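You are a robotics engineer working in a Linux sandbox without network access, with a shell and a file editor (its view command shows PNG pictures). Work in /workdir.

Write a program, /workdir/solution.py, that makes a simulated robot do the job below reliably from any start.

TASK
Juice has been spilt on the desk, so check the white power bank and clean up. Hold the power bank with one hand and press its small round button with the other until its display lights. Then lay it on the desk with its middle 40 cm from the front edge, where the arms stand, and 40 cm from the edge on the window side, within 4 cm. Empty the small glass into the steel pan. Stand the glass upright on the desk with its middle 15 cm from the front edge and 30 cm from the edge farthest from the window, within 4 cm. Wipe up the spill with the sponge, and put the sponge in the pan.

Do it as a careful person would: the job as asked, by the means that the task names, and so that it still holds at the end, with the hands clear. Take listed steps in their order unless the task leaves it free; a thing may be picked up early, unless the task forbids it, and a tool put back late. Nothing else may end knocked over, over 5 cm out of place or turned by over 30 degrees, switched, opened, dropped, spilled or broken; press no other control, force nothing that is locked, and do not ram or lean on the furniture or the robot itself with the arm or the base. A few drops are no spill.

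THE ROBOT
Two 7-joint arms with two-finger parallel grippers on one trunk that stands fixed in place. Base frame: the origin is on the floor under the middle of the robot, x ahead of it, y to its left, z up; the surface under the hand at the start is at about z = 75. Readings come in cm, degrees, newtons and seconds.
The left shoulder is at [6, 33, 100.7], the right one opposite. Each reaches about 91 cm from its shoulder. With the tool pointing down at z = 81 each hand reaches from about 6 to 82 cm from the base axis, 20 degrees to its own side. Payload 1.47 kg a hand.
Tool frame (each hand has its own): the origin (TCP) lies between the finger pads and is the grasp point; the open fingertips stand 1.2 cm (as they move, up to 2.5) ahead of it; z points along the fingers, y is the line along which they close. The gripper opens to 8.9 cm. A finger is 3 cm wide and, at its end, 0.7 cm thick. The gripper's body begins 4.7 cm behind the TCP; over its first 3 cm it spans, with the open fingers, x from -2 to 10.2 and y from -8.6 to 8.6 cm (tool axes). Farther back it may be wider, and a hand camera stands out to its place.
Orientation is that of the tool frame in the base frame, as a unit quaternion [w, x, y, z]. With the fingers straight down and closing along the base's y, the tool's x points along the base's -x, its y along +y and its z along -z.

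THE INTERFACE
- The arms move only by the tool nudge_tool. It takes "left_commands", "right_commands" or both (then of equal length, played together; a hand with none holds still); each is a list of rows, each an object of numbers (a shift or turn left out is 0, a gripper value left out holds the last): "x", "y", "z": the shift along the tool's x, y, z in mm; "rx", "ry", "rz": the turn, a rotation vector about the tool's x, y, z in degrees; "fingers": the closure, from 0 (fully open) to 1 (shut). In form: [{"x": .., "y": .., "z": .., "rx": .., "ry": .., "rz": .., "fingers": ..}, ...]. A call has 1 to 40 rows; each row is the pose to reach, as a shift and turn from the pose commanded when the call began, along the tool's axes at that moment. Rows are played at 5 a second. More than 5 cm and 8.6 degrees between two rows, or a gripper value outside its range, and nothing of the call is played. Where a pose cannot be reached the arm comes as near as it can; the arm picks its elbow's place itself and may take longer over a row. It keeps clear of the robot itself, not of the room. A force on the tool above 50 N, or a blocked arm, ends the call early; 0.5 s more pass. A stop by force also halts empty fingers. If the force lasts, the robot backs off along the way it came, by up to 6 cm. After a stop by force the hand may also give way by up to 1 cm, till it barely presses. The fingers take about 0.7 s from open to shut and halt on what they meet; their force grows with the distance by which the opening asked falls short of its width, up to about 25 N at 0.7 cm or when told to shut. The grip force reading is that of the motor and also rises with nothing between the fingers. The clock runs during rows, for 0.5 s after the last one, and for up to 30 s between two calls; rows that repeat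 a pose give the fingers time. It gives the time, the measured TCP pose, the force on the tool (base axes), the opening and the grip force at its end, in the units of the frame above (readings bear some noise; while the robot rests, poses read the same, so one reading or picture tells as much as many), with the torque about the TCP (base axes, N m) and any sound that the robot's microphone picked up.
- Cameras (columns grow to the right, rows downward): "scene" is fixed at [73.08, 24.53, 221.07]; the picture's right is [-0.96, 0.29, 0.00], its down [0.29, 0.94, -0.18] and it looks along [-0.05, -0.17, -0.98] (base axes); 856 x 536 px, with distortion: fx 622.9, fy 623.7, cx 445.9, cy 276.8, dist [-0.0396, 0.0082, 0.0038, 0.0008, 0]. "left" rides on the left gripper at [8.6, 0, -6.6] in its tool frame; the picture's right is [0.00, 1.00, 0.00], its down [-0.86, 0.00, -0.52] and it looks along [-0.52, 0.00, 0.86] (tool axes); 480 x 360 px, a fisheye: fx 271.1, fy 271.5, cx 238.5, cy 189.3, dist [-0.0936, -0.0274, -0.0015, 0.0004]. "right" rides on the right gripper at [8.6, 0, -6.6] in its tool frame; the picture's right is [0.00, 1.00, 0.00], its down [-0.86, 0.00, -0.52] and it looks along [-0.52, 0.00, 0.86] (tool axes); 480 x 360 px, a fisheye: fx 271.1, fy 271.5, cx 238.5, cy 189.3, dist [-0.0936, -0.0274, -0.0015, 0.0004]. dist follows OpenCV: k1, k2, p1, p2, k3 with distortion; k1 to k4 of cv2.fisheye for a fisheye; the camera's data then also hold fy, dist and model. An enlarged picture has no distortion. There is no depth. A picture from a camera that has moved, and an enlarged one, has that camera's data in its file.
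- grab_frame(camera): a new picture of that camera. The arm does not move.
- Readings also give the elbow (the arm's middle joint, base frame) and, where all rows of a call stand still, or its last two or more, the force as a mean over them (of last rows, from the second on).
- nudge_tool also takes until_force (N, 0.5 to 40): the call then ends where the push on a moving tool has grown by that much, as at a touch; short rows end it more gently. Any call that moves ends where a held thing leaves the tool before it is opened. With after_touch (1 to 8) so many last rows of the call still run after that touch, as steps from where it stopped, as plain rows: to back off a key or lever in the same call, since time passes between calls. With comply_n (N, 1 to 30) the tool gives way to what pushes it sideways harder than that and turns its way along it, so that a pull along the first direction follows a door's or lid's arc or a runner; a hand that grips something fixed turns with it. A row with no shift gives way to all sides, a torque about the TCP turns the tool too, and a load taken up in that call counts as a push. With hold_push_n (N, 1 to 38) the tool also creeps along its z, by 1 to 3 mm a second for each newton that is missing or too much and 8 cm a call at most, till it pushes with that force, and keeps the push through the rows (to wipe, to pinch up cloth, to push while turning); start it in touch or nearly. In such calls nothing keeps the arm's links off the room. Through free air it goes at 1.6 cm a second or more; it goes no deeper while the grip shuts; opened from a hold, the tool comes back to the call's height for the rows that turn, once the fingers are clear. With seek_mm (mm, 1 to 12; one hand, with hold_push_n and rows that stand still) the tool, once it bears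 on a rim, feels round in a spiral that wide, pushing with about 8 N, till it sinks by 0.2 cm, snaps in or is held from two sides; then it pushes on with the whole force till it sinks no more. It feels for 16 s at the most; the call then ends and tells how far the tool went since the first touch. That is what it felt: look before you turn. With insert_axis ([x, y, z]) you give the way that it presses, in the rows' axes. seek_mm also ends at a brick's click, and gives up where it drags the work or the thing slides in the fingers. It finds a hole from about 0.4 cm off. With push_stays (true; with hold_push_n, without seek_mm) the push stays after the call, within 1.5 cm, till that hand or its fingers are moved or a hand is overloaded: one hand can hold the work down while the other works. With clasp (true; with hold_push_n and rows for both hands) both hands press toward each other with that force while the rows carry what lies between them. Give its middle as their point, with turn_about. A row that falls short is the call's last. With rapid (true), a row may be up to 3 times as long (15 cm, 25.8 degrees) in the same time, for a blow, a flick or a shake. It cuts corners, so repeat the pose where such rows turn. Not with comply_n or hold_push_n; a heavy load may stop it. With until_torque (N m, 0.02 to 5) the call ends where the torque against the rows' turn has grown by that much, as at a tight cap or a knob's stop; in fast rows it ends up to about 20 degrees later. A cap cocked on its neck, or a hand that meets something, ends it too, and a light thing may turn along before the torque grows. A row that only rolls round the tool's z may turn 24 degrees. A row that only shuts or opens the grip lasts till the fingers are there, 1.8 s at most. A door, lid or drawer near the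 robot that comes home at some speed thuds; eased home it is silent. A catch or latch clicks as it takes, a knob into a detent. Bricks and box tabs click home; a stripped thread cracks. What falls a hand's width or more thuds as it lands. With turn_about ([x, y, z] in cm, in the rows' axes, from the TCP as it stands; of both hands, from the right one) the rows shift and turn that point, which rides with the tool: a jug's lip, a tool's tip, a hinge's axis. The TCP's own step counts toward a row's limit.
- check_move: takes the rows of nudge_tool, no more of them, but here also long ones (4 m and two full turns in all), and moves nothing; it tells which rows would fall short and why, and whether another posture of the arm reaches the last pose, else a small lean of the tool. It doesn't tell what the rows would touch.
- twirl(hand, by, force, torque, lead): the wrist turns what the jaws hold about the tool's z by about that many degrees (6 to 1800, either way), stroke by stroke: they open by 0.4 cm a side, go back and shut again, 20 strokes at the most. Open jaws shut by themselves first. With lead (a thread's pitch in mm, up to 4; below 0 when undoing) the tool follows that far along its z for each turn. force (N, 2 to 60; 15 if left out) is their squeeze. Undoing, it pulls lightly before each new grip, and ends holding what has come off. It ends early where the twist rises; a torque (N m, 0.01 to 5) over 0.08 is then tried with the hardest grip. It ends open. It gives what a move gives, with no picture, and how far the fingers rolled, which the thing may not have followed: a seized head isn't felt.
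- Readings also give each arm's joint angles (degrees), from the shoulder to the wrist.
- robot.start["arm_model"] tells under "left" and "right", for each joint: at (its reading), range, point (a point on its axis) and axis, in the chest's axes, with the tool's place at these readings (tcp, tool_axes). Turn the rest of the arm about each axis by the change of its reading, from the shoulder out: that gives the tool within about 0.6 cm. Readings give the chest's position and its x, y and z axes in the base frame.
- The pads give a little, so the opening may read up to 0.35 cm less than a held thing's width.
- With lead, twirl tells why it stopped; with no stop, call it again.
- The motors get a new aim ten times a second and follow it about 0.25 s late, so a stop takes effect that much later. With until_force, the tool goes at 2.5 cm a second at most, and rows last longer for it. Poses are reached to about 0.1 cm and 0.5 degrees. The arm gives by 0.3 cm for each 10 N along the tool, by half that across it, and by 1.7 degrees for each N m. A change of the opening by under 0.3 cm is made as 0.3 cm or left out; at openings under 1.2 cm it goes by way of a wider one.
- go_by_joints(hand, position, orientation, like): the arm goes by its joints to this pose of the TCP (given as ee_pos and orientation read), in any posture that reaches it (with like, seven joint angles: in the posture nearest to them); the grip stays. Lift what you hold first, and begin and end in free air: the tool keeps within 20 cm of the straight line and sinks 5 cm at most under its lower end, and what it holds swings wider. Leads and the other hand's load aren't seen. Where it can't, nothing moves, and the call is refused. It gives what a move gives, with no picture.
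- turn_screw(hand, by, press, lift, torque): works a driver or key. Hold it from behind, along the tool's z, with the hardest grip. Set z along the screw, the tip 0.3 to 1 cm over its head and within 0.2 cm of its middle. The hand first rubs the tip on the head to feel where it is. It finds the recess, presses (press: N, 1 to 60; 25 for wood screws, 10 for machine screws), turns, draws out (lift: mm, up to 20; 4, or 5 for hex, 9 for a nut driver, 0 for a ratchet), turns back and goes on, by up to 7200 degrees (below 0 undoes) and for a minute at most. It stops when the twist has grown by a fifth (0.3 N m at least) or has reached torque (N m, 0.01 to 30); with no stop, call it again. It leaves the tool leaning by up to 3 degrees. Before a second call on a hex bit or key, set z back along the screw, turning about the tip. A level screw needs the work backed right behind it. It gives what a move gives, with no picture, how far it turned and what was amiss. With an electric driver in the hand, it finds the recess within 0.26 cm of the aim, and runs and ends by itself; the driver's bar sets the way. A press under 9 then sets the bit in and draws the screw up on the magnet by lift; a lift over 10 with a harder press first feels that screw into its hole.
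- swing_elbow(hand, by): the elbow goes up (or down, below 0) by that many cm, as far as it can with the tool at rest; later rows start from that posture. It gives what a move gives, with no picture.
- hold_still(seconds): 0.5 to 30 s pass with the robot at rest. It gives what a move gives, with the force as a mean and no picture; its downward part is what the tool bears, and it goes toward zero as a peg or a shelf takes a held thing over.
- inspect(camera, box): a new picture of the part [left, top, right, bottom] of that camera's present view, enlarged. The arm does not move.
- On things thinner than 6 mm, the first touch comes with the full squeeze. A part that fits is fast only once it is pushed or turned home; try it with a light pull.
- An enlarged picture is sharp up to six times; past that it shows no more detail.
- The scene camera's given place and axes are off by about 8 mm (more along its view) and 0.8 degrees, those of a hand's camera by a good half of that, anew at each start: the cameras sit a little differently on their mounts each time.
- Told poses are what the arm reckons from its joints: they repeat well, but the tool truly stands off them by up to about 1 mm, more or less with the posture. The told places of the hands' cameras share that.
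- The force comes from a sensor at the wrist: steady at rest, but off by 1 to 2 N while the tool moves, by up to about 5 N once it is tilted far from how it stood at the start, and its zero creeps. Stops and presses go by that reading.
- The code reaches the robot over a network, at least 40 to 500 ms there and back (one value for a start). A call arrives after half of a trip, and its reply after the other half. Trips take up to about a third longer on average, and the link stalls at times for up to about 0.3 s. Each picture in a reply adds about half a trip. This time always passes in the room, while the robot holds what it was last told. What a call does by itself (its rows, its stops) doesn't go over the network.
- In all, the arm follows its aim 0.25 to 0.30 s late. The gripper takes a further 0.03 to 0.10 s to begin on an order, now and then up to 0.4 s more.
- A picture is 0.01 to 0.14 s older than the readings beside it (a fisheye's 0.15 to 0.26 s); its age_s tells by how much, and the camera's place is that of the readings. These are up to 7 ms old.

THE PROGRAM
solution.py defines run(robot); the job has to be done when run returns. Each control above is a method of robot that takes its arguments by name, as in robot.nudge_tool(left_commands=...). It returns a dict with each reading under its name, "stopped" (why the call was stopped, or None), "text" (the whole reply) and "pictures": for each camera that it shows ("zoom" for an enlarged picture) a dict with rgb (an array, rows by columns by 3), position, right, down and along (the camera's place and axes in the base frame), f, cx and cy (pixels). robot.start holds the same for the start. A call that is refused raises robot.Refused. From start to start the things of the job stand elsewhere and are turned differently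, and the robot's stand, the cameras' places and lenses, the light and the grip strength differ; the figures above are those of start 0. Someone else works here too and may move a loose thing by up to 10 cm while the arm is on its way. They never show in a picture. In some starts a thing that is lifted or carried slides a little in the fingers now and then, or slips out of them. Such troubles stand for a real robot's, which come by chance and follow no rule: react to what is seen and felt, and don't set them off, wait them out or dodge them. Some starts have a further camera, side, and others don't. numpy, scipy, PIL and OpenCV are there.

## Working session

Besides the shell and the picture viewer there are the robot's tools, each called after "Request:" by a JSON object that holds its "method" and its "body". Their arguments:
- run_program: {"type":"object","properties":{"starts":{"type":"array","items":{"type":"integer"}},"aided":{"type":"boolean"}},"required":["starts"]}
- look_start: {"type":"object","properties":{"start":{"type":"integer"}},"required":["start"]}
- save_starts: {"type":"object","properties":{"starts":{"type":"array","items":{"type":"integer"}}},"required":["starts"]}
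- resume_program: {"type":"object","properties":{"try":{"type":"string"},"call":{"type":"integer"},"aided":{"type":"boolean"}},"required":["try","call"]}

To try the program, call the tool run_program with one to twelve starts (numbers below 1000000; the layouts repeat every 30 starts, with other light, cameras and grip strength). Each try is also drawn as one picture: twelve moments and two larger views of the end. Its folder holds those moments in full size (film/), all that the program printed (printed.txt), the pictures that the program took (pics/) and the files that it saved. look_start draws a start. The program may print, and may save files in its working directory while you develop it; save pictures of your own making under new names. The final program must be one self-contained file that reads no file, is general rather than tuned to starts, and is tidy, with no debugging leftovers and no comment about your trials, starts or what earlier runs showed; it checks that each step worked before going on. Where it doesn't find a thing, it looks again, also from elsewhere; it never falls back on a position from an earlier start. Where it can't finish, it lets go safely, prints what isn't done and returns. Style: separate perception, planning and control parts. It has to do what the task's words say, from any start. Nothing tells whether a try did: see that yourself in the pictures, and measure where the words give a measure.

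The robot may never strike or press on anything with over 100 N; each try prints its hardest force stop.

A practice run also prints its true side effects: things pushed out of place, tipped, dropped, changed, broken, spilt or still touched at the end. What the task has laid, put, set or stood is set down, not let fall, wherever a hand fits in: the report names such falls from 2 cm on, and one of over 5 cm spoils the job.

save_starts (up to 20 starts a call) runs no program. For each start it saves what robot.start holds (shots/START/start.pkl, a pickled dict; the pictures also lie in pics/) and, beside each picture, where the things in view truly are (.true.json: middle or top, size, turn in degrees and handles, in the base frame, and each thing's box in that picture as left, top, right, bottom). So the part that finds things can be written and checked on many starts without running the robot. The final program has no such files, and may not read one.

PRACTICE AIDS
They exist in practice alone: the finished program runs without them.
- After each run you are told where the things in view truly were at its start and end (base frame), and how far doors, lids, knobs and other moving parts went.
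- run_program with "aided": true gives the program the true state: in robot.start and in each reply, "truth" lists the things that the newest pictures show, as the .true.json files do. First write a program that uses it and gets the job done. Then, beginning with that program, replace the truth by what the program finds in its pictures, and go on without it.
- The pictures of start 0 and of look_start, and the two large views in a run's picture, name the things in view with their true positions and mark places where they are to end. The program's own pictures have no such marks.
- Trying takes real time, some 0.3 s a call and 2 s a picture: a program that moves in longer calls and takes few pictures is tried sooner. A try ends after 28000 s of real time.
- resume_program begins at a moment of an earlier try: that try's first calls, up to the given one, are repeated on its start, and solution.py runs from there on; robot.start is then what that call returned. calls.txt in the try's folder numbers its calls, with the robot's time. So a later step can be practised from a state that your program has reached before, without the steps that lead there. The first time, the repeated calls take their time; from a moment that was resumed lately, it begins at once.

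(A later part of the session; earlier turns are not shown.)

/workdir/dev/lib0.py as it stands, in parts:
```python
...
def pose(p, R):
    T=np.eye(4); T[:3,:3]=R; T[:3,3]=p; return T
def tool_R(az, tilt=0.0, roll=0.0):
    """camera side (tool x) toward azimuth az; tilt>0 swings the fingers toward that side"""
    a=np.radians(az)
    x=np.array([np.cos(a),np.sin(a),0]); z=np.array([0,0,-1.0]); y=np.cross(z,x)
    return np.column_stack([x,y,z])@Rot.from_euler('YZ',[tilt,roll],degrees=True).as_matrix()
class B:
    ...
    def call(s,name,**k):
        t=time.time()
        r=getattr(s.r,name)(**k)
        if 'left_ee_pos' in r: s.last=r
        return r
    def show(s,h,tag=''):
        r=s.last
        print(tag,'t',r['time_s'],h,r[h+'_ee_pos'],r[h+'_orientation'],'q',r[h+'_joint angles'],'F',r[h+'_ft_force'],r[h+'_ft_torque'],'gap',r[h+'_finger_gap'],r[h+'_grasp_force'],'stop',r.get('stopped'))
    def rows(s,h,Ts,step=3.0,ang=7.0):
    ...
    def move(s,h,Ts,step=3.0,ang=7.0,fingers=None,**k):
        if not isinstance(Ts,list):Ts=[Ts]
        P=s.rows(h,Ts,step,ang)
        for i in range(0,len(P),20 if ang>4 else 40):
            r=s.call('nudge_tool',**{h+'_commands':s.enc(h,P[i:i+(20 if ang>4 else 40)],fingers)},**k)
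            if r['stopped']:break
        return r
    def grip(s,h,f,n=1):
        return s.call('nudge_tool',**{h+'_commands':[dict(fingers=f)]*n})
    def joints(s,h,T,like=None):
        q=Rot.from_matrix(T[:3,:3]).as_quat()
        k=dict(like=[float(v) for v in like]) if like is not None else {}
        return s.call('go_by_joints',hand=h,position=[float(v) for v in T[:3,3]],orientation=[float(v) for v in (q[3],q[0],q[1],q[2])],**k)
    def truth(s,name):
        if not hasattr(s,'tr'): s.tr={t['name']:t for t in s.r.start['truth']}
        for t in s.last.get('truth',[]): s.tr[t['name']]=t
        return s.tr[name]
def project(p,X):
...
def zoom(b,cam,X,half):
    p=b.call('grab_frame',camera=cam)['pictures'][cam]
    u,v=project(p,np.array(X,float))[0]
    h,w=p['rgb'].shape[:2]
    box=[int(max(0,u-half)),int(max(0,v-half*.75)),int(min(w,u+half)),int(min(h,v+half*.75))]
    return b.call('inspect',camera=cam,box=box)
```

Request:
{"method": "run_program", "body": {"starts": [21], "aided": true}}

```text
start 21: the program ran to its end; ended at 23 s after 19 calls; force stops 0; side effects: sponge was laid on the spill, not wiped over it; picture: runs/003_start21/film.png
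truly, at the start (base frame, cm): power bank middle [51.4, -31.1, 76.2], turned -66.0 degrees; power bank button middle [50.4, -25.3, 77.5], slid to -0.0 (shut 0.0, open 0.1); repair desk top [77.2, -5.0, 75.0], turned -90.0 degrees; small glass middle [53.4, 47.7, 78.6], turned -68.0 degrees; milk pan middle [83.5, 6.1, 79.9], turned -173.0 degrees; sponge middle [61.6, 12.6, 76.6]; spare pan top [91.0, 6.6, 75.5], turned -173.0 degrees
truly, at the end (base frame, cm): power bank middle [51.4, -31.1, 76.2], turned -66.0 degrees; power bank button middle [50.4, -25.3, 77.5], slid to -0.0 (shut 0.0, open 0.1); repair desk top [77.2, -5.0, 75.0], turned -90.0 degrees; small glass middle [53.4, 47.7, 78.6], turned -68.0 degrees; milk pan middle [83.5, 6.1, 79.9], turned -173.0 degrees; sponge middle [61.6, 12.6, 76.6]; spare pan top [91.0, 6.6, 75.5], turned -173.0 degrees; tiny screw middle [74.9, -39.0, 75.2], turned -15.0 degrees; microfibre cloth middle [74.6, -53.0, 77.2], its own corners [[77.6, -44.2, 75.3], [85.8, -61.0, 75.7], [71.6, -61.1, 75.9], [68.7, -45.0, 75.3]], 38% lying open
truly, parts that move: power bank button slides from 0 (shut) to 1 (open) mm: -0 at the start, -0 to -0 on the way, -0 at the end
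 arm reaches the last pose)', 'left hand would fall short': 'row 1 (row 1: joint 7 at its end (1 is at the shoulder); short by 4.4 cm and 12.0 degrees; another posture of the arm reaches the last pose)', 'truth': [{'name': 'power bank', 'centre': [51.4, -31.1, 76.2], 'size': [15.3, 6.6, 2.4], 'yaw': -66.0, 'tilt': 0, 'foot_top_z': [75.0, 77.4]}, {'name': 'power bank button', 'centre': [50.4, -25.3, 77.5], 'moves': 'slides', 'axis': [0.0, 0.0, -1.0], 'now': -0.0, 'shut_open': [0.0, 0.1]}, {'name': 'repair desk', 'top': [77.2, -5.0, 75.0], 'size': [116.0, 82.0], 'yaw': -90.0}, {'name': 'small glass', 'centre': [53.4, 47.7, 78.6], 'size': [5.8, 5.7, 7.2], 'yaw': -68.0, 'tilt': 0, 'foot_top_z': [75.0, 82.2]}, {'name': 'milk pan', 'centre': [83.5, 6.1, 79.9], 'size': [28.8, 14.5, 9.8], 'yaw': -173.0, 'tilt': 0, 'foot_top_z': [75.0, 84.8], 'handles': [[75.1, 4.7, 82.6]]}, {'name': 'sponge', 'centre': [61.6, 12.6, 76.6], 'corners': [[66.4, 10.1, 76.8], [62.1, 18.0, 75.3], [56.8, 15.1, 76.7], [61.1, 7.2, 75.3]], 'top_z': 78.2}, {'name': 'spare pan', 'top': [91.0, 6.6, 75.5], 'size': [9.3, 9.3], 'yaw': -173.0}, {'name': 'microfibre cloth', 'centre': [74.6, -53.0, 77.2], 'corners': [[85.8, -61.0, 75.7], [81.4, -41.1, 75.5], [61.3, -53.1, 77.1], [70.4, -62.7, 78.1]], 'top_z': 81.5, 'own_corners': [[77.6, -44.2, 75.3], [85.8, -61.0, 75.7], [71.6, -61.1, 75.9], [68.7, -45.0, 75.3]], 'lies_open': 0.38}], 'pictures': {}}
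 t 10.1 left [47.48, 11.27, 98.44] [-0.002, 0.613, 0.79, -0.001] q [154.9, -98.8, -48.2, 107.0, -86.1, 132.6, -175.4] F [-0.3, -0.1, 0.0] [0.01, -0.05, 0.0] gap 8.89 0.1 stop None
 t 12.5 right [49.94, -22.02, 98.09] [0.002, 0.0, 1.0, 0.0] q [99.4, -22.4, -76.7, 117.9, -23.5, 69.1, -147.4] F [0.1, -0.4, 0.2] [0.04, -0.01, 0.0] gap 8.89 0.1 stop None
 t 16.1 right [49.98, -22.03, 97.94] [0.168, -0.467, 0.852, 0.169] q [122.9, -115.5, -48.4, 124.9, -83.0, 110.7, -175.4] F [-0.1, 0.0, 1.0] [-0.08, 0.0, -0.01] gap 8.89 0.1 stop None
 t 19.2 left [47.51, 11.18, 98.34] [-0.002, 0.613, 0.79, -0.001] q [154.9, -98.9, -48.4, 107.1, -86.1, 132.4, -175.4] F [-0.1, 0.0, 0.1] [0.0, -0.01, 0.0] gap 0.0 23.1 stop None
 t 20.6 left [47.51, 11.19, 98.35] [-0.002, 0.613, 0.79, -0.001] q [154.9, -98.9, -48.4, 107.1, -86.1, 132.4, -175.4] F [0.0, 0.1, 0.2] [-0.01, 0.0, 0.0] gap 0.0 22.6 stop None
 t 22.6 left [47.53, 11.17, 98.36] [-0.002, 0.613, 0.79, -0.001] q [154.9, -98.8, -48.4, 107.1, -86.1, 132.3, -175.4] F [-0.1, 0.1, 0.2] [-0.01, -0.01, 0.0] gap 8.89 0.0 stop None
```

```bash
cd /workdir/runs/003_start21; ls . pics film; cut -c1-700 printed.txt; cat calls.txt | cut -c1-150
```

```text
.:
calls.txt
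film
film.png
pics
printed.txt
solution.py

film:
00_0s.png
01_0s.png
02_0s.png
03_5s.png
04_5s.png
05_10s.png
06_10s.png
07_16s.png
08_16s.png
09_23s.png
10_23s.png
11_23s.png

pics:
000_left.json
000_left.png
000_right.json
000_right.png
000_scene.json
000_scene.png
000_side.json
000_side.png
001_scene.json
001_scene.png
002_zoom.json
002_zoom.png
005_right.json
005_right.png
007_zoom.json
007_zoom.png
010_scene.json
010_scene.png
011_zoom.json
011_zoom.png
015_right.json
015_right.png
017_right.json
017_right.png
019_right.json
019_right.png
022_right.json
022_right.png
[{'name': 'power bank', 'centre': [51.4, -31.1, 76.2], 'size': [15.3, 6.6, 2.4], 'yaw': -66.0, 'tilt': 0, 'foot_top_z': [75.0, 77.4]}, {'name': 'power bank button', 'centre': [50.4, -25.3, 77.5], 'moves': 'slides', 'axis': [0.0, 0.0, -1.0], 'now': -0.0, 'shut_open': [0.0, 0.1]}, {'name': 'repair desk', 'top': [77.2, -5.0, 75.0], 'size': [116.0, 82.0], 'yaw': -90.0}, {'name': 'small glass', 'centre': [53.4, 47.7, 78.6], 'size': [5.8, 5.7, 7.2], 'yaw': -68.0, 'tilt': 0, 'foot_top_z': [75.0, 82.2]}, {'name': 'milk pan', 'centre': [83.5, 6.1, 79.9], 'size': [28.8, 14.5, 9.8], 'yaw': -173.0, 'tilt': 0, 'foot_top_z': [75.0, 84.8], 'handles': [[75.1, 4.7, 82.6]]}, {'name': 'sponge', 'centre': [61.6
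dict_keys(['stopped', 'text', '3.81 times; it has an f, cx and cy of its own', 'truth', 'pictures']) {'position': array([ 45.68, -72.25, 196.15]), 'right': array([ 0.8845, -0.4666,  0.    ]), 'down': array([-0.3897, -0.7387, -0.5499]), 'along': array([ 0.2566,  0.4864, -0.8352]), 'f': 2614.8, 'cx': 1751.5, 'cy': 936.8, 'age_s': 0.106, 'rgb': (537, 856, 3)}
3.81 times; it has an f, cx and cy of its own
{'stopped': None, 'text': 'every row is in reach', 'every row is in reach': '', 'truth': [{'name': 'power bank', 'centre': [51.4, -31.1, 76.2], 'size': [15.3, 6.6, 2.4], 'yaw': -66.0, 'tilt': 0, 'foot_top_z': [75.0, 77.4]}, {'name': 'power bank button', 'centre': [50.4, -25.3, 77.5], 'moves': 'slides', 'axis': [0.0, 0.0, -1.0], 'now': -0.0, 'shut_open': [0.0, 0.1]}, {'name': 'repair desk', 'top': [77.2, -5.0, 75.0], 'size': [116.0, 82.0], 'yaw': -90.0}, {'name': 'small glass', 'centre': [53.4, 47.7, 78.6], 'size': [5.8, 5.7, 7.2], 'yaw': -68.0, 'tilt': 0, 'foot_top_z': [75.0, 82.2]}, {'name': 'milk pan', 'centre': [83.5, 6.1, 79.9], 'size': [28.8, 14.5, 9.8], 'yaw': -173.0, 'tilt': 0, 'foot_
time_s: 5.0
left_ee_pos: [35.01, 17.51, 118.14]
left_orientation: [0.0, 0.001, 1.0, 0.001]
left_ft_force: [0.0, 0.0, 0.0]
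left_ft_torque: [-0.01, 0.0, 0.0]
left_finger_gap: 8.89
left_grasp_force: 0.1
left_joint angles: [46.5, -25.0, -12.5, 104.7, -5.4, 99.8, -145.8]
left_elbow: [1.52, 39.39, 129.39]
right_ee_pos: [51.34, -30.92, 90.24]
right_orientation: [-0.001, 0.0, 1.0, 0.001]
right_ft_force: [0.4, 0.0, -0.1]
right_ft_torque: [-0.01, 0.04, 0.0]
right_finger_gap: 8.89
right_grasp_force: 0.0
right_joint angles: [99.5, -26.1, -90.9, 124.8, -30.8, 58.8, -154.3]
right_elbow: [13.29, -44.89, 126.99]
right joints allow a turn about the tool's z of: [350.0, -40.0]
chest position: [0.02, -0.01, 100.7]
chest axes: [[1.0, 0.0, 0.0], [0.0, 1.0, 0.0], [0.0, 0.0, 1.0]] dict_keys([])
 t 5.0 right [51.34, -30.92, 90.24] [-0.001, 0.0, 1.0, 0.001] q [99.5, -26.1, -90.9, 124.8, -30.8, 58.8, -154.3] F [0.4, 0.0, -0.1] [-0.01, 0.04, 0.0] gap 8.89 0.0 stop None
{'stopped': None, 'text': 'left hand would fall short: row 1 (row 1: joint 7 at its end (1 is at the shoulder); short by 4.4 cm and 12.0 degrees; another posture of the arm reaches the last pose)', 'left hand would fall short': 'row 1 (row 1: joint 7 at its end (1 is at the shoulder); short by 4.4 cm and 12.0 degrees; another posture of the arm reaches the last pose)', 'truth': [{'name': 'power bank', 'centre': [51.4, -31.1, 76.2], 'size': [15.3, 6.6, 2.4], 'yaw': -66.0, 'tilt': 0, 'foot_top_z': [75.0, 77.4]}, {'name': 'power bank button', 'centre': [50.4, -25.3, 77.5], 'moves': 'slides', 'axis': [0.0, 0.0, -1.0], 'now': -0.0, 'shut_open': [0.0, 0.1]}, {'name': 'repair desk', 'top': [77.2, -
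 t 10.1 left [47.48, 11.27, 98.44] [-0.002, 0.613, 0.79, -0.001] q [154.9, -98.8, -48.2, 107.0, -86.1, 132.6, -175.4] F [-0.3, -0.1, 0.0] [0.01, -0.05, 0.0] gap 8.89 0.1 stop None
 t 12.5 right [49.94, -22.02, 98.09] [0.002, 0.0, 1.0, 0.0] q [99.4, -22.4, -76.7, 117.9, -23.5, 69.1, -147.4] F [0.1, -0.4, 0.2] [0.04, -0.01, 0.0] gap 8.89 0.1 stop None
 t 16.1 right [49.98, -22.03, 97.94] [0.168, -0.467, 0.852, 0.169] q [122.9, -115.5, -48.4, 124.9, -83.0, 110.7, -175.4] F [-0.1, 0.0, 1.0] [-0.08, 0.0, -0.01] gap 8.89 0.1 stop None
 t 19.2 left [47.51, 11.18, 98.34] [-0.002, 0.613, 0.79, -0.001] q [154.9, -98.9, -48.4, 107.1, -86.1, 132.4, -175.4] F [-0.1, 0.0, 0.1] [0.0, -0.01, 0.0] gap 0.0 23.1 stop None
 t 20.6 left [47.51, 11.19, 98.35] [-0.002, 0.613, 0.79, -0.001] q [154.9, -98.9, -48.4, 107.1, -86.1, 132.4, -175.4] F [0.0, 0.1, 0.2] [-0.01, 0.0, 0.0] gap 0.0 22.6 stop None
 t 22.6 left [47.53, 11.17, 98.36] [-0.002, 0.613, 0.79, -0.001] q [154.9, -98.8, -48.4, 107.1, -86.1, 132.3, -175.4] F [-0.1, 0.1, 0.2] [-0.01, -0.01, 0.0] gap 8.89 0.0 stop None
1 0.2 s grab_frame
2 0.6 s inspect
3 1.1 s check_move
4 5.0 s nudge_tool
5 5.3 s grab_frame
6 5.7 s inspect
7 6.1 s check_move
8 10.1 s nudge_tool
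9 10.3 s grab_frame
10 10.8 s inspect
11 12.5 s nudge_tool
12 16.1 s nudge_tool
13 16.4 s grab_frame
14 19.2 s nudge_tool
15 19.5 s grab_frame
16 20.6 s nudge_tool
17 20.9 s grab_frame
18 22.6 s nudge_tool
19 22.9 s grab_frame
```

```bash
cd /workdir/dev; cat > mont.py <<'E'
import sys, cv2, numpy as np
out=sys.argv[1]; cols=int(sys.argv[2]); W=int(sys.argv[3]); fs=sys.argv[4:]
ims=[]
for f in fs:
    im=cv2.imread(f); h=int(im.shape[0]*W/im.shape[1]); im=cv2.resize(im,(W,h),interpolation=cv2.INTER_AREA if W<im.shape[1] else cv2.INTER_CUBIC)
    cv2.putText(im,f.split('/')[-1][:-4],(4,14),0,.45,(0,255,255),1); ims.append(im)
H=max(i.shape[0] for i in ims)
ims=[np.pad(i,((0,H-i.shape[0]),(0,0),(0,0))) for i in ims]
while len(ims)%cols: ims.append(np.zeros_like(ims[0]))
cv2.imwrite(out,np.vstack([np.hstack(ims[i:i+cols]) for i in range(0,len(ims),cols)]))
E
cd ../runs/003_start21/pics; python3 /workdir/dev/mont.py /tmp/a.png 3 560 002_zoom.png 005_right.png 007_zoom.png 011_zoom.png 015_right.png 017_right.png
```

```text
(no output)
```

View /tmp/a.png

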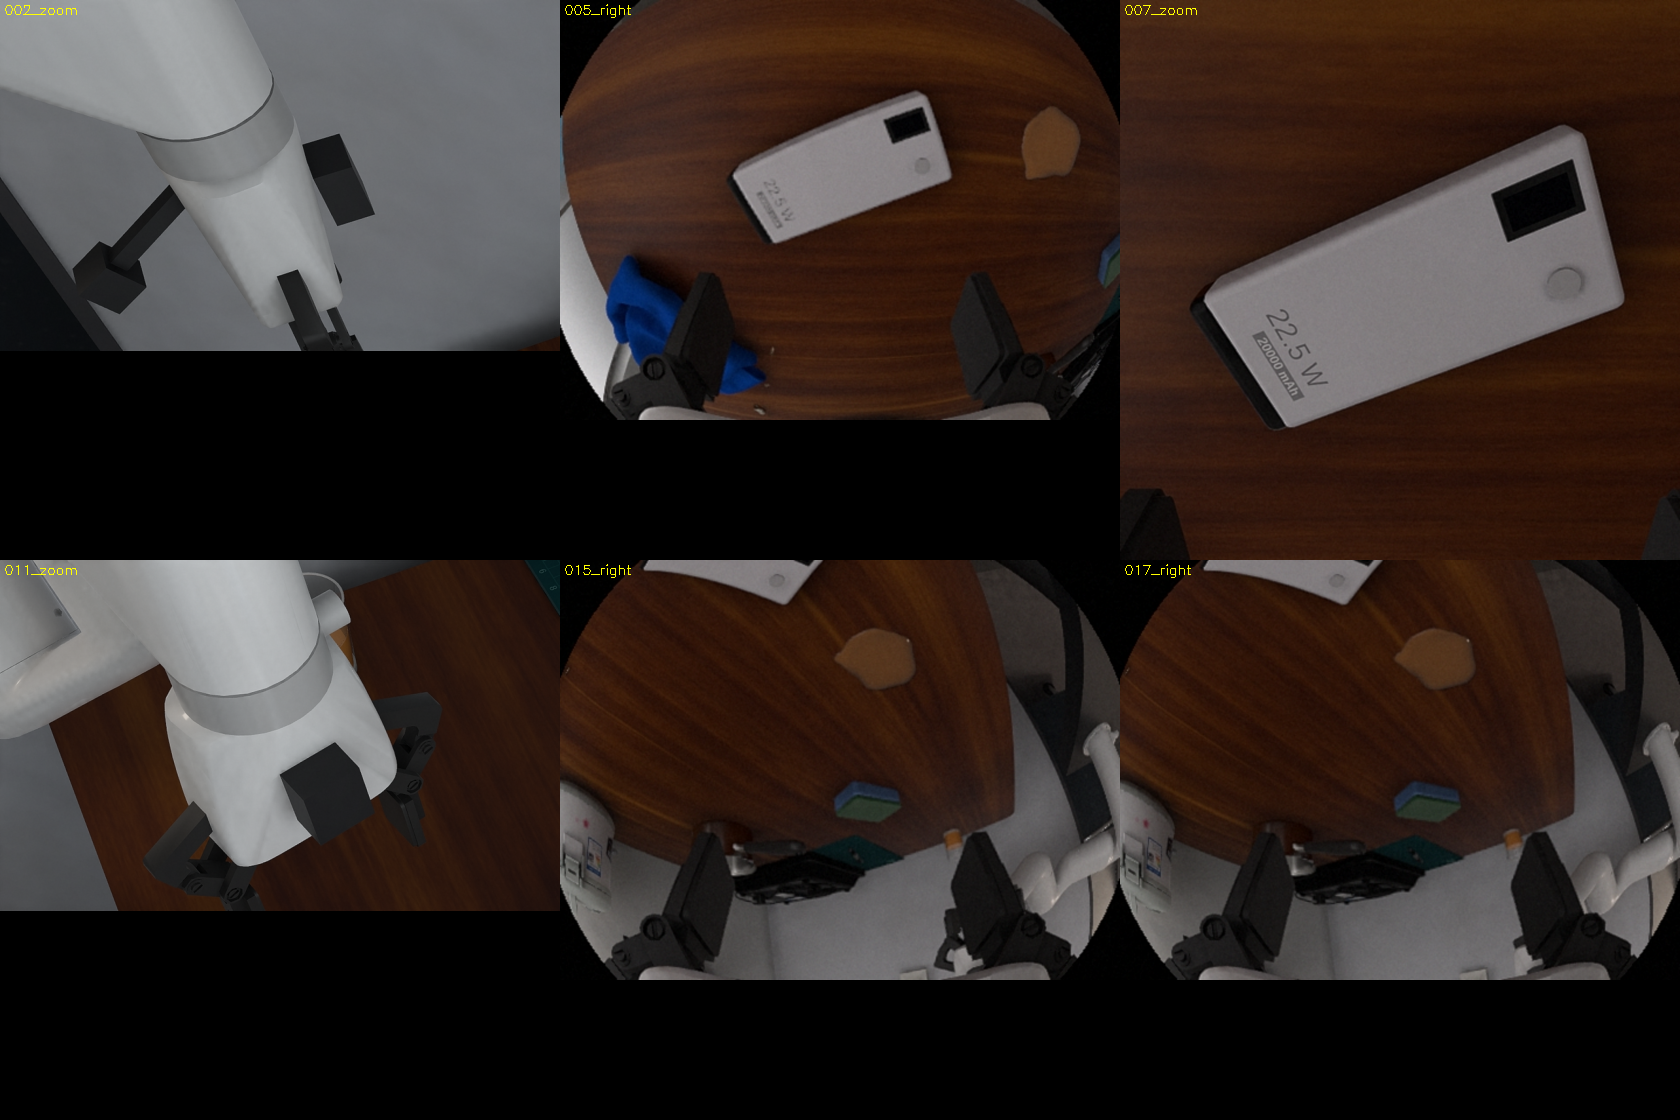

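```bash
cd /workdir/dev && cat > kin0.py <<'E'
def rotvec_batch(R):
    return Rot.from_matrix(R).as_rotvec()
class Chain:
    def __init__(s,start,h):
        m=start['arm_model'][h]; C=np.array(start['chest axes'],float).T; o=np.array(start['chest position'],float)
        s.at=np.radians(m['at']); s.lim=np.radians(m['range'])
        s.pt=np.array(m['point'])@C.T+o; a=np.array(m['axis'])@C.T; s.ax=a/np.linalg.norm(a,axis=1)[:,None]
        s.tcp=C@np.array(m['tcp'])+o; s.R0=Rot.from_matrix(C@np.array(m['tool_axes']).T).as_matrix()
        s.K=np.array([np.cross(np.eye(3),v) for v in s.ax]); s.K2=s.K@s.K
    def fk(s,q):
        q=np.atleast_2d(q); n=len(q); d=q-s.at
        R=np.broadcast_to(np.eye(3),(n,3,3)); t=np.zeros((n,3)); P=np.zeros((n,7,3)); A=np.zeros((n,7,3))
        for j in range(7):
            P[:,j]=R@s.pt[j]+t; A[:,j]=R@s.ax[j]
            R=R@(np.eye(3)+np.sin(d[:,j])[:,None,None]*s.K[j]+(1-np.cos(d[:,j]))[:,None,None]*s.K2[j])
            t=P[:,j]-R@s.pt[j]
        return R@s.tcp+t,R@s.R0,P,A
    def ik(s,T,q,iters=60,pull=None,gain=0.2):
        T=np.asarray(T).reshape(-1,4,4); q=np.array(np.broadcast_to(q,(len(T),7)),float)
        for i in range(iters):
            p,R,P,A=s.fk(q)
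            e=np.hstack([(T[:,:3,3]-p)/20,rotvec_batch(T[:,:3,:3]@R.transpose(0,2,1))])
            J=np.concatenate([np.cross(A,p[:,None]-P)/20,A],2).transpose(0,2,1)
            Ji=J.transpose(0,2,1)@np.linalg.inv(J@J.transpose(0,2,1)+2e-3*np.eye(6))
            dq=(Ji@e[...,None])[...,0]
            if pull is not None and i<iters-8:
                g=gain*(pull-q)*np.array([.3,.1,1,.1,.3,.1,.1]); dq+=g-(Ji@(J@g[...,None]))[...,0]
            dq/=np.maximum(1,np.abs(dq).max(1)/.35)[:,None]
            q=np.clip(q+dq,s.lim[:,0]+.05,s.lim[:,1]-.05)
        p,R,P,A=s.fk(q)
        err=np.linalg.norm(T[:,:3,3]-p,axis=1)+20*np.linalg.norm(rotvec_batch(T[:,:3,:3]@R.transpose(0,2,1)),axis=1)
        return q,err
NOM=np.radians([15,10,0,90,0,80,0])
E
cat > t1.py <<'E'
exec(open('lib0.py').read()); exec(open('kin0.py').read())
np.set_printoptions(precision=1,suppress=True,linewidth=150)
d=pickle.load(open('../shots/21/start.pkl','rb'))
c=Chain(d,'right')
for q in ([99.5, -26.1, -90.9, 124.8, -30.8, 58.8, -154.3],[122.9, -115.5, -48.4, 124.9, -83.0, 110.7, -175.4],[0,0,0,90,0,90,0],[0,0,0,0,0,0,0],[0,90,0,160,0,0,0]):
    p,R,P,A=c.fk(np.radians(q)); print(q,p,R[0].T.ravel(),P[0].ravel())
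c=Chain(d,'left')
for T in [pose([50,10,95],tool_R(0)),pose([53,47,80],tool_R(40,60)),pose([85,8,90],tool_R(-18,75,118)),pose([34,27,80],tool_R(-90,60)),pose([34,27,80],tool_R(90,60)),pose([34,27,80],tool_R(0,45))]:
    q,e=c.ik(T,NOM,pull=NOM); p,R,P,A=c.fk(q); print(np.degrees(q),e,P[0,3],P[0,5])
E
python3 t1.py
cat > e2.py <<'E'
def run(robot):
    b=B(robot); L=Chain(robot.start,'left'); Rr=Chain(robot.start,'right')
    log=[]
    def go(h,T):
        c=L if h=='left' else Rr
        q,e=c.ik(T,NOM,pull=NOM); print('plan',np.degrees(q[0]).round(1),e)
        r=b.joints(h,T,np.degrees(q[0])); b.show(h,'gbj')
    def mv(h,T,**k):
        q0=b.last[h+'_joint angles']; P=b.rows(h,[T]); r=b.move(h,T,**k); b.show(h,'mv'); log.append((h,q0,P,r[h+'_joint angles']))
    pan=np.array(b.truth('spare pan')['top']); gl=np.array(b.truth('small glass')['centre'])
    go('left',pose([50,20,105],tool_R(0)))
    mv('left',pose(gl+[-3,-8,14],tool_R(0)))
    zoom(b,'left',gl,100)
    mv('left',pose(gl+[-8,-10,6],tool_R(50,55)))
    zoom(b,'left',gl,100)
    mv('left',pose([60,20,100],tool_R(0,20)))
    mv('left',pose(pan+[-14,4,22],tool_R(-18,45)))
    zoom(b,'left',pan,100)
    mv('left',pose(pan+[-8,3,15],tool_R(-18,70)))
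    zoom(b,'left',pan,120)
    mv('left',pose(pan+[-8,3,17],tool_R(-18,75,60)))
    mv('left',pose(pan+[-8,3,17],tool_R(-18,75,120)))
    zoom(b,'scene',b.T('left')[:3,3]+[-8,3,0],100)
    mv('left',pose(pan+[-8,3,17],tool_R(-18,75,0)))
    mv('left',pose([60,20,100],tool_R(0,20)))
    mv('left',pose([45,5,95],tool_R(0,0)))
    mv('left',pose([45,5,95],tool_R(90,0)))
    mv('left',pose([45,5,95],tool_R(0,0)))
    mv('left',pose([50,20,100],tool_R(-90,0)))
    mv('left',pose([50,10,100],tool_R(-90,0)))
    go('right',pose([50,-24,108],tool_R(90,80)))
    b.call('grab_frame',camera='right')
    zoom(b,'right',[50,10,108],100)
    mv('left',pose([50,10,100],tool_R(0,0)))
    zoom(b,'right',[50,10,108],100)
    b.grip('left',1.0)
    zoom(b,'right',[50,10,108],100)
    b.grip('left',0.36)
    mv('left',pose([50,10,100],tool_R(-90,0)))
    zoom(b,'right',[50,10,108],100)
    b.grip('left',1.0)
    zoom(b,'right',[50,10,108],100)
    pickle.dump(log,open('log.pkl','wb'))
E
cat lib0.py kin0.py e2.py > ../solution.py
```

```text
[99.5, -26.1, -90.9, 124.8, -30.8, 58.8, -154.3] [[ 51.4 -31.   90.2]] [-1.  0.  0.  0.  1.  0. -0.  0. -1.] [  6.  -33.  100.7   6.  -33.  100.7   8.1 -45.7 127.   13.3 -44.9 127.   44.5 -34.3 114.9  44.5 -34.3 114.9  51.4 -31.  105.2]
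[122.9, -115.5, -48.4, 124.9, -83.0, 110.7, -175.4] [[ 50. -22.  98.]] [-0.5 -0.7 -0.4 -0.9  0.5  0.1  0.1  0.4 -0.9] [  6.  -33.  100.7   6.  -33.  100.7  20.4 -55.2  88.1  24.5 -54.3  91.2  43.5 -38.9 116.4  43.5 -38.9 116.4  48.1 -28.7 111.3]
[0, 0, 0, 90, 0, 90, 0] [[ 53.1 -33.  113.1]] [ 1. -0.  0. -0. -1.  0.  0. -0. -1.] [  6.  -33.  100.7   6.  -33.  100.7   6.  -33.  130.   11.3 -33.  130.   45.5 -33.  137.8  45.5 -33.  137.8  53.1 -33.  128.1]
[0, 0, 0, 0, 0, 0, 0] [[ -4.1 -33.  188.9]] [-1.  0. -0. -0. -1.  0. -0.  0.  1.] [  6.  -33.  100.7   6.  -33.  100.7   6.  -33.  130.   11.3 -33.  130.    3.5 -33.  164.2   3.5 -33.  164.2  -4.1 -33.  173.9]
[0, 90, 0, 160, 0, 0, 0] [[-14.8 -33.   60.9]] [ 0.3 -0.  -0.9 -0.  -1.   0.  -0.9  0.  -0.3] [  6.  -33.  100.7   6.  -33.  100.7  35.3 -33.  100.7  35.3 -33.   95.4   5.8 -33.   76.4   5.8 -33.   76.4  -0.7 -33.   66. ]
[[ 25.    5.9   2.6 112.7  -0.3  61.3  27.8]] [0.] [ 13.4  29.3 129.3] [ 43.3  13.6 119.7]
[[  -5.7   14.8   -1.9  143.8 -137.1   42.6  163.7]] [0.] [ 18.5  34.4 127.7] [38.  37.2 98.7]
[[   2.3   57.8   22.7   63.4 -171.8   14.    34.8]] [0.] [ 33.3  29.9 112.2] [ 65.1  18.1 102.9]
[[ -17.4    9.8   -7.2  151.9   58.3   69.8 -162.7]] [0.] [ 15.5  36.6 128.7] [31.7 44.7 98.6]
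[[ 40.5  18.2   2.2 138.1 -41.2  77.6 162.8]] [0.] [ 16.6  23.6 126.9] [31.8  9.3 98.6]
[[-68.5 -69.8 100.2 178.1 -29.1 -67.1  86. ]] [10.8] [  0.6   5.2 109.9] [20.2 31.2 96.8]
```

Request:
{"method": "run_program", "body": {"starts": [21], "aided": true}}

```text
start 21: the program ran to its end; ended at 68 s after 42 calls; force stops 0; side effects: sponge was laid on the spill, not wiped over it; picture: runs/004_start21/film.png
truly, at the start (base frame, cm): power bank middle [51.4, -31.1, 76.2], turned -66.0 degrees; power bank button middle [50.4, -25.3, 77.5], slid to -0.0 (shut 0.0, open 0.1); repair desk top [77.2, -5.0, 75.0], turned -90.0 degrees; small glass middle [53.4, 47.7, 78.6], turned -68.0 degrees; milk pan middle [83.5, 6.1, 79.9], turned -173.0 degrees; sponge middle [61.6, 12.6, 76.6]; spare pan top [91.0, 6.6, 75.5], turned -173.0 degrees
truly, at the end (base frame, cm): power bank middle [51.4, -31.1, 76.2], turned -66.0 degrees; repair desk top [77.2, -5.0, 75.0], turned -90.0 degrees; small glass middle [53.4, 47.7, 78.6], turned -68.0 degrees; milk pan middle [83.5, 6.1, 79.9], turned -173.0 degrees; sponge middle [61.6, 12.6, 76.6]; spare pan top [91.0, 6.6, 75.5], turned -173.0 degrees; tiny screw middle [74.9, -39.0, 75.2], turned -15.0 degrees
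truly, parts that move: power bank button slides from 0 (shut) to 1 (open) mm: -0 at the start, -0 to -0 on the way, -0 at the end; cook lever slides from 0 (shut) to 12 (open) mm: -0 at the start, -0 to -0 on the way, -0 at the end; lid latch turns from 0 (shut) to 60 (open) degrees: -0 at the start, -0 to -0 on the way, -0 at the end; pen button slides from 0 (shut) to 5 (open) mm: -0 at the start, -0 to -0 on the way, -0 at the end
eft [77.04, 10.82, 97.45] [0.055, 0.913, -0.143, 0.377] q [6.3, 31.0, 11.6, 94.8, -20.1, 10.5, 14.3] F [-0.3, 1.3, 0.4] [-0.13, -0.02, -0.11] gap 8.89 0.1 stop None
mv t 19.3 left [83.0, 9.56, 90.58] [0.091, 0.808, -0.129, 0.568] q [23.3, 55.7, -13.9, 85.0, -12.3, -31.5, 20.5] F [-0.2, 1.8, -0.2] [-0.1, -0.04, -0.22] gap 8.89 0.1 stop None
mv t 23.4 left [82.93, 9.56, 92.37] [-0.216, 0.616, -0.5, 0.569] q [37.9, 63.2, -42.3, 83.1, -17.5, -39.5, -10.6] F [-0.4, 1.8, -0.3] [-0.08, -0.06, -0.22] gap 8.89 0.1 stop None
mv t 26.0 left [83.06, 9.54, 92.58] [0.473, -0.287, 0.741, -0.381] q [46.7, 75.6, -67.9, 79.8, -21.9, -43.0, -40.7] F [-0.2, 1.7, -0.5] [-0.09, -0.08, -0.21] gap 8.89 0.1 stop None
mv t 31.4 left [83.01, 9.75, 92.46] [0.096, 0.783, -0.125, 0.602] q [25.6, 56.5, -17.7, 85.1, -10.3, -36.9, 21.8] F [-0.2, 2.3, -0.6] [-0.11, -0.08, -0.29] gap 8.89 0.1 stop None
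mv t 34.7 left [60.01, 19.89, 99.95] [0.0, 0.984, -0.001, 0.176] q [19.7, 2.0, -4.6, 115.9, -7.5, 42.7, 19.7] F [0.1, 0.3, 0.0] [-0.05, 0.01, -0.01] gap 8.89 0.1 stop None
mv t 37.1 left [45.07, 5.0, 95.08] [0.002, 1.0, 0.002, 0.001] q [29.6, 2.9, 6.1, 116.3, -0.2, 60.6, 36.0] F [0.2, 0.2, 0.1] [-0.03, 0.04, 0.0] gap 8.89 0.0 stop None
mv t 41.2 left [44.9, 5.05, 94.95] [-0.004, 0.708, 0.706, -0.001] q [31.0, 3.1, 4.7, 116.1, -0.1, 61.2, 125.7] F [0.1, 0.0, 0.0] [0.01, 0.02, 0.0] gap 8.89 0.0 stop None
mv t 44.6 left [44.98, 4.99, 95.05] [-0.001, 1.0, -0.002, 0.0] q [28.3, 3.0, 7.6, 116.2, -0.6, 60.9, 36.0] F [-0.3, 0.3, 0.0] [-0.05, -0.04, 0.0] gap 8.89 0.0 stop None
mv t 48.0 left [49.98, 19.98, 99.99] [-0.001, 0.708, -0.706, 0.003] q [18.9, -3.5, -2.4, 115.6, 0.0, 67.6, -73.3] F [0.0, -0.1, -0.3] [0.0, 0.0, 0.01] gap 8.89 0.1 stop None
mv t 49.6 left [50.02, 10.02, 100.0] [0.0, 0.708, -0.707, -0.001] q [24.2, 4.1, 3.5, 106.6, -0.3, 69.4, -62.1] F [0.0, 0.3, -0.1] [-0.05, -0.01, 0.0] gap 8.89 0.0 stop None
plan [ -14.2    5.2   -7.   118.6   70.1  101.8 -127.8] [6.47294395e-15]
gbj t 52.2 right [49.96, -23.94, 107.93] [-0.457, 0.54, 0.541, 0.454] q [-14.1, 5.4, -7.0, 118.5, 70.2, 102.0, -127.8] F [0.4, 0.0, 2.2] [-0.32, 0.0, 0.05] gap 8.89 0.0 stop None
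mv t 56.9 left [49.97, 9.98, 99.97] [0.0, 1.0, 0.001, -0.001] q [25.9, 4.0, 1.8, 106.8, -0.1, 69.2, 27.8] F [-0.2, 0.1, 0.1] [-0.02, -0.03, 0.0] gap 8.89 0.1 stop None
mv t 65.3 left [50.03, 10.02, 100.05] [0.001, 0.707, -0.707, -0.001] q [22.6, 4.1, 5.2, 106.6, -0.4, 69.4, -62.2] F [0.1, 0.1, 0.0] [-0.01, 0.02, 0.01] gap 5.73 0.1 stop None
```

```bash
cd /workdir/runs/004_start21; ls . pics | tr '\n' ' '; head -7 printed.txt; cd pics; python3 /workdir/dev/mont.py /tmp/a.png 3 600 $(ls *zoom.png)
```

```text
.: calls.txt film film.png log.pkl pics printed.txt solution.py  pics: 000_left.json 000_left.png 000_right.json 000_right.png 000_scene.json 000_scene.png 000_side.json 000_side.png 004_left.json 004_left.png 005_zoom.json 005_zoom.png 007_left.json 007_left.png 008_zoom.json 008_zoom.png 012_left.json 012_left.png 013_zoom.json 013_zoom.png 016_left.json 016_left.png 017_zoom.json 017_zoom.png 021_scene.json 021_scene.png 022_zoom.json 022_zoom.png 035_right.json 035_right.png 036_right.json 036_right.png 037_zoom.json 037_zoom.png 039_right.json 039_right.png 040_zoom.json 040_zoom.png 043_right.json 043_right.png 044_zoom.json 044_zoom.png 048_right.json 048_right.png 049_zoom.json 049_zoom.png 051_right.json 051_right.png 052_zoom.json 052_zoom.png plan [ 16.   -4.1   0.4 107.9   0.   76.2  16.4] [3.88327974e-14]
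gbj t 4.1 left [49.98, 20.03, 104.98] [-0.002, 1.0, 0.002, -0.001] q [19.9, -3.9, -3.2, 107.7, -0.4, 76.4, 17.0] F [-0.3, 0.0, -0.1] [-0.01, -0.03, 0.01] gap 8.89 0.0 stop None
mv t 6.5 left [50.5, 39.62, 92.54] [0.002, 1.0, -0.001, 0.001] q [7.8, -1.1, -16.3, 125.4, -0.2, 55.7, -8.5] F [0.1, -0.3, 0.1] [0.05, 0.03, 0.01] gap 8.89 0.1 stop None
mv t 10.3 left [45.42, 37.68, 84.62] [-0.193, 0.805, 0.373, 0.419] q [-13.5, -5.3, 24.9, 156.5, -95.4, 44.1, 145.2] F [-0.5, -0.1, -0.8] [0.09, -0.11, -0.03] gap 8.89 0.0 stop None
mv t 13.9 left [60.11, 19.96, 99.98] [0.001, 0.985, 0.001, 0.173] q [2.2, 2.4, 13.0, 115.3, -8.2, 43.4, 20.2] F [-0.2, 0.5, 0.2] [-0.07, -0.02, -0.03] gap 8.89 0.0 stop None
mv t 16.1 left [77.04, 10.82, 97.45] [0.055, 0.913, -0.143, 0.377] q [6.3, 31.0, 11.6, 94.8, -20.1, 10.5, 14.3] F [-0.3, 1.3, 0.4] [-0.13, -0.02, -0.11] gap 8.89 0.1 stop None
mv t 19.3 left [83.0, 9.56, 90.58] [0.091, 0.808, -0.129, 0.568] q [23.3, 55.7, -13.9, 85.0, -12.3, -31.5, 20.5] F [-0.2, 1.8, -0.2] [-0.1, -0.04, -0.22] gap 8.89 0.1 stop None
```

View /tmp/a.png

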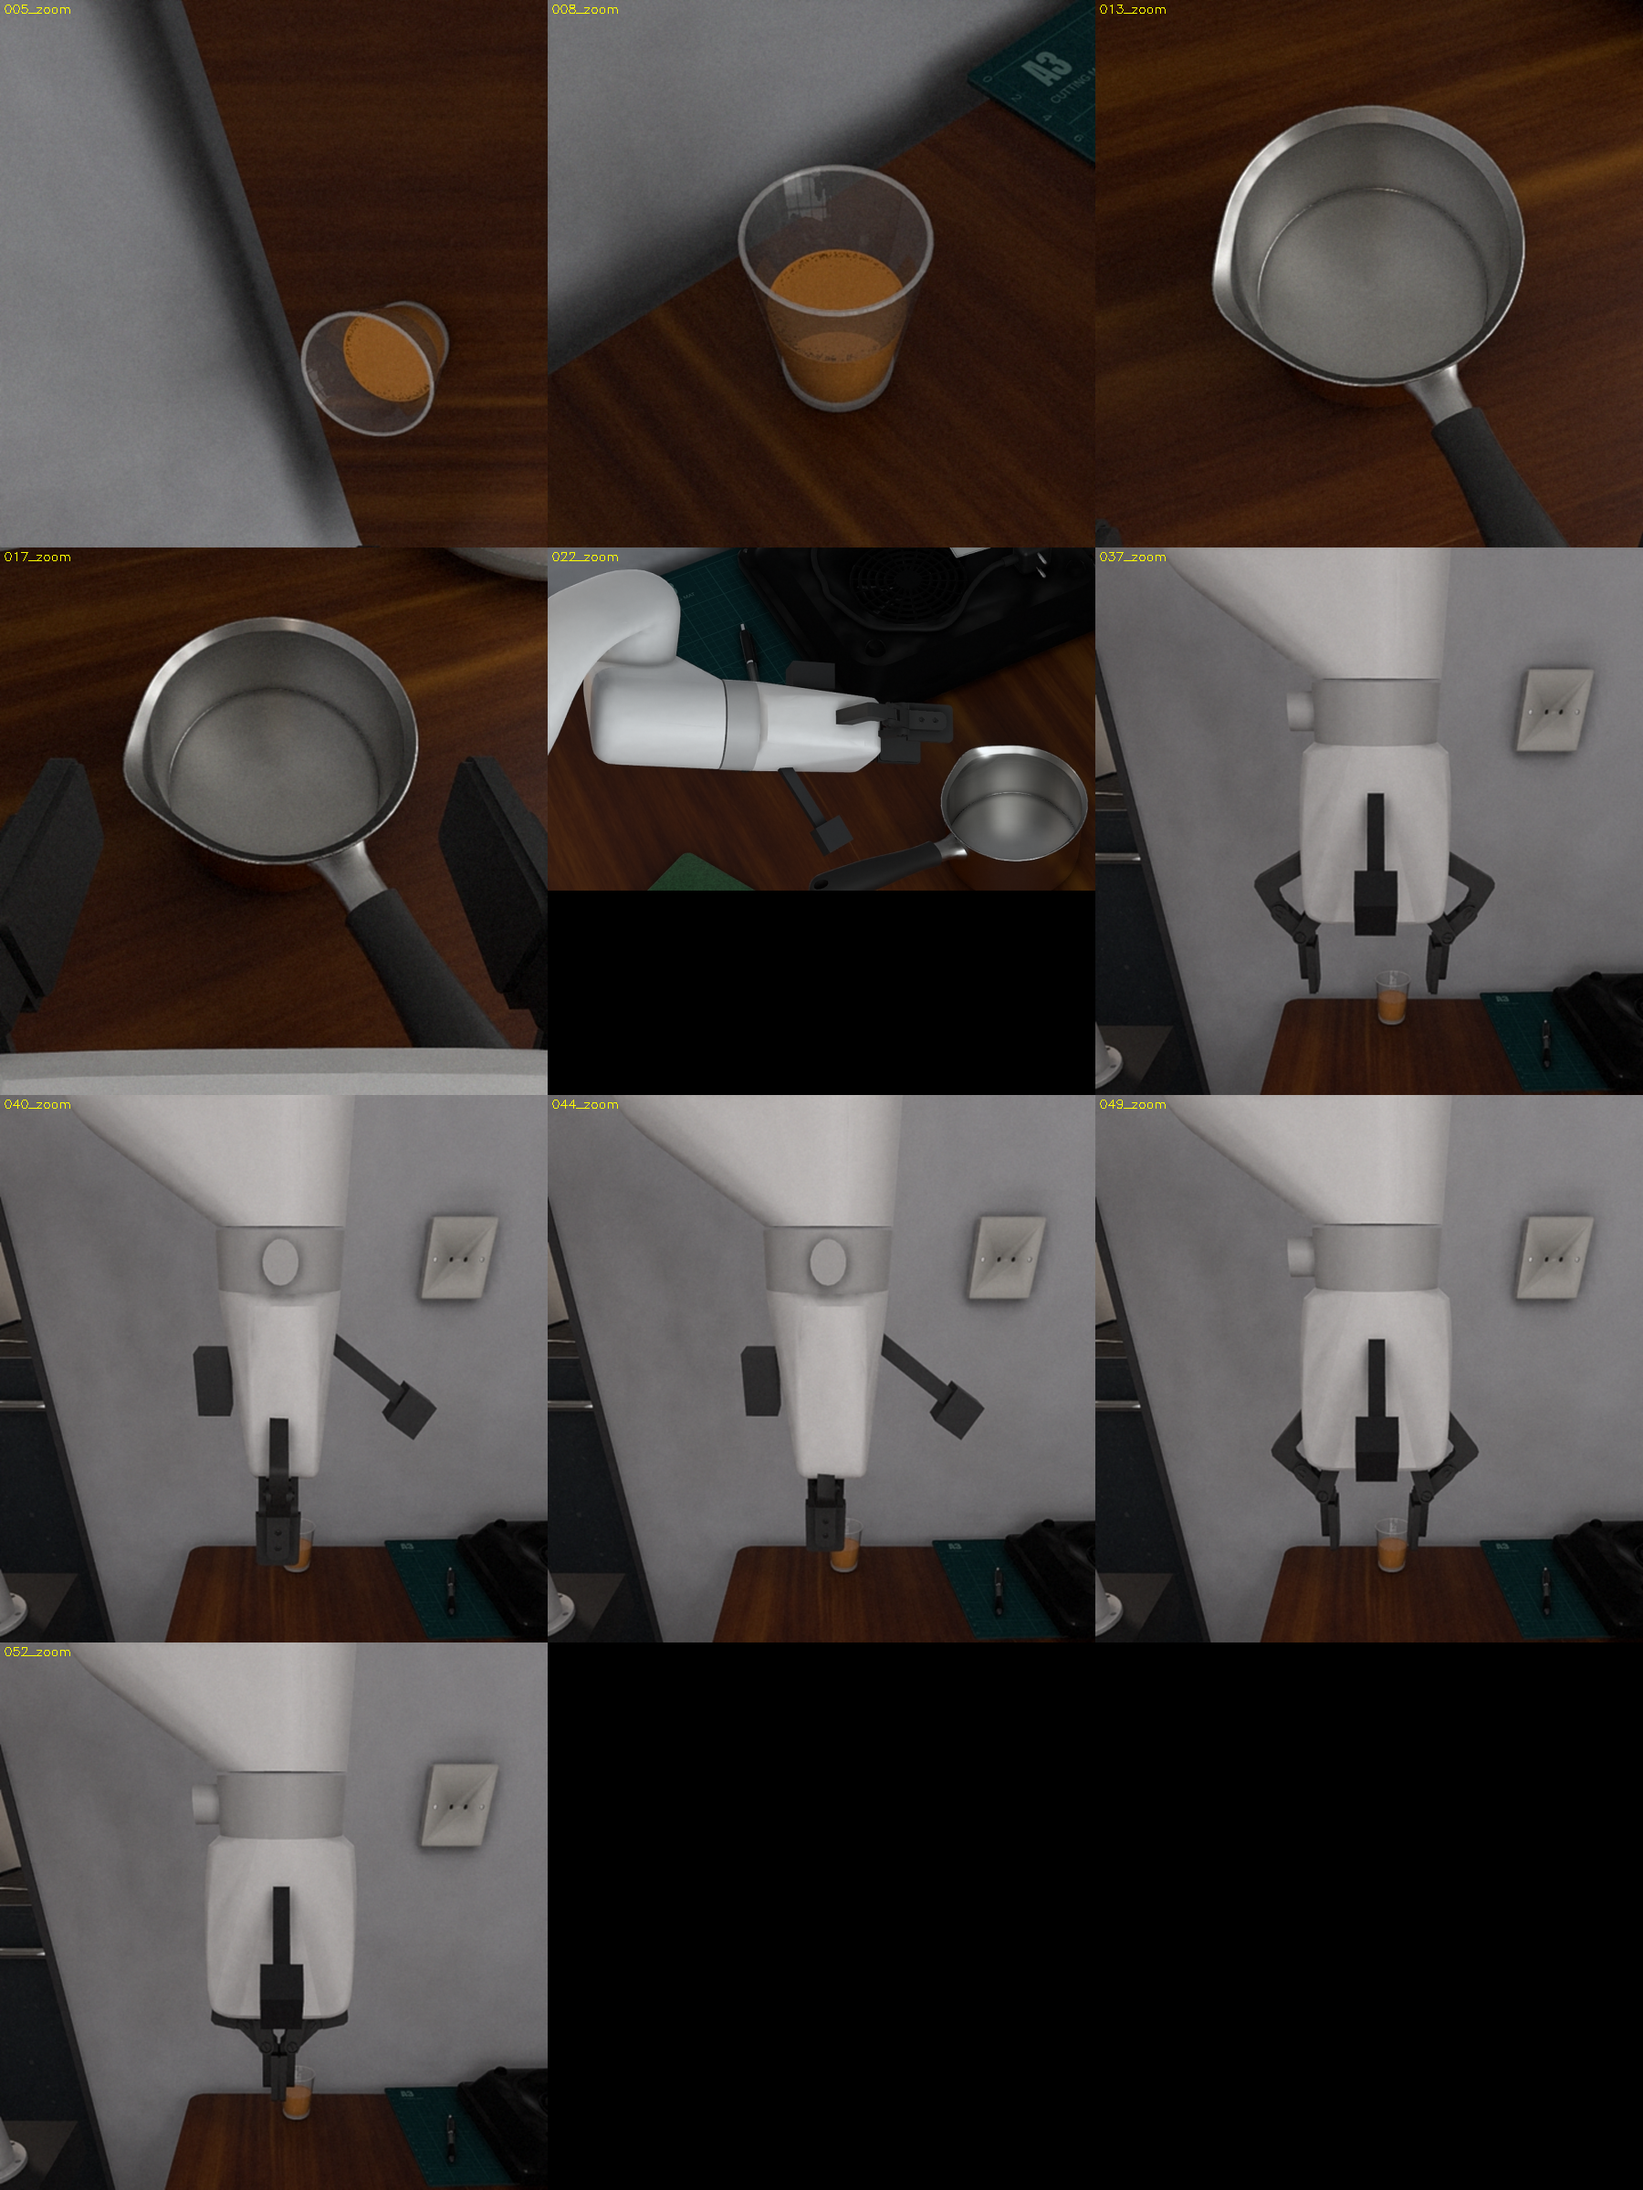

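```bash
cd /workdir/dev && cat > util.py <<'E'
exec(open('/workdir/dev/lib0.py').read())
def load(f):
    p=json.load(open(f[:-4]+'.json')); p={k:(np.array(v) if isinstance(v,list) else v) for k,v in p.items()}
    p['rgb']=cv2.imread(f)[:,:,::-1].copy(); return p
def plane(p,o,u,v,nu,nv,res):
    a,b=np.meshgrid(np.arange(nu)*res,np.arange(nv)*res)
    X=np.array(o,float)+a[...,None]*np.array(u,float)+b[...,None]*np.array(v,float)
    uv=project(p,X.reshape(-1,3)).reshape(nv,nu,2).astype(np.float32)
    return cv2.remap(p['rgb'],uv[...,0],uv[...,1],cv2.INTER_LINEAR)
def grid(im,step,u0,v0,du,dv):
    im=np.ascontiguousarray(im[:,:,::-1]); o=im.copy()
    for i,x in enumerate(range(0,im.shape[1],step)): cv2.line(o,(x,0),(x,im.shape[0]),(0,255,0),1); cv2.putText(im,'%g'%(u0+i*du),(x+1,10),0,.35,(0,255,255))
    for i,y in enumerate(range(0,im.shape[0],step)): cv2.line(o,(0,y),(im.shape[1],y),(0,255,0),1); cv2.putText(im,'%g'%(v0+i*dv),(0,y+10),0,.35,(0,255,255))
    return cv2.addWeighted(im,.8,o,.2,0)
def gam(im,g=0.6): return (255*(im/255.)**g).astype(np.uint8)
E
python3 - <<'E'
exec(open('util.py').read())
D='../runs/004_start21/pics/'
ims=[grid(gam(plane(load(D+n+'_zoom.png'),[38,10,130],[1,0,0],[0,0,-1],480,680,.05)),40,-12,30,2,-2) for n in('040','049','037')]
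cv2.imwrite('/tmp/a.png',np.hstack(ims))
ims=[grid(gam(plane(load(D+n+'_zoom.png'),[91+10,6.6+10,z],[0,-1,0],[-1,0,0],400,400,.05)),40,10,10,-2,-2) for n,z in(('013',82.),('017',82.),('022',82.))]
ims2=[grid(gam(plane(load(D+n+'_zoom.png'),[91+10,6.6+10,z],[0,-1,0],[-1,0,0],400,400,.05)),40,10,10,-2,-2) for n,z in(('013',75.5),('017',75.5),('022',75.5))]
cv2.imwrite('/tmp/b.png',np.vstack([np.hstack(ims),np.hstack(ims2)]))
E
```

```text
(no output)
```

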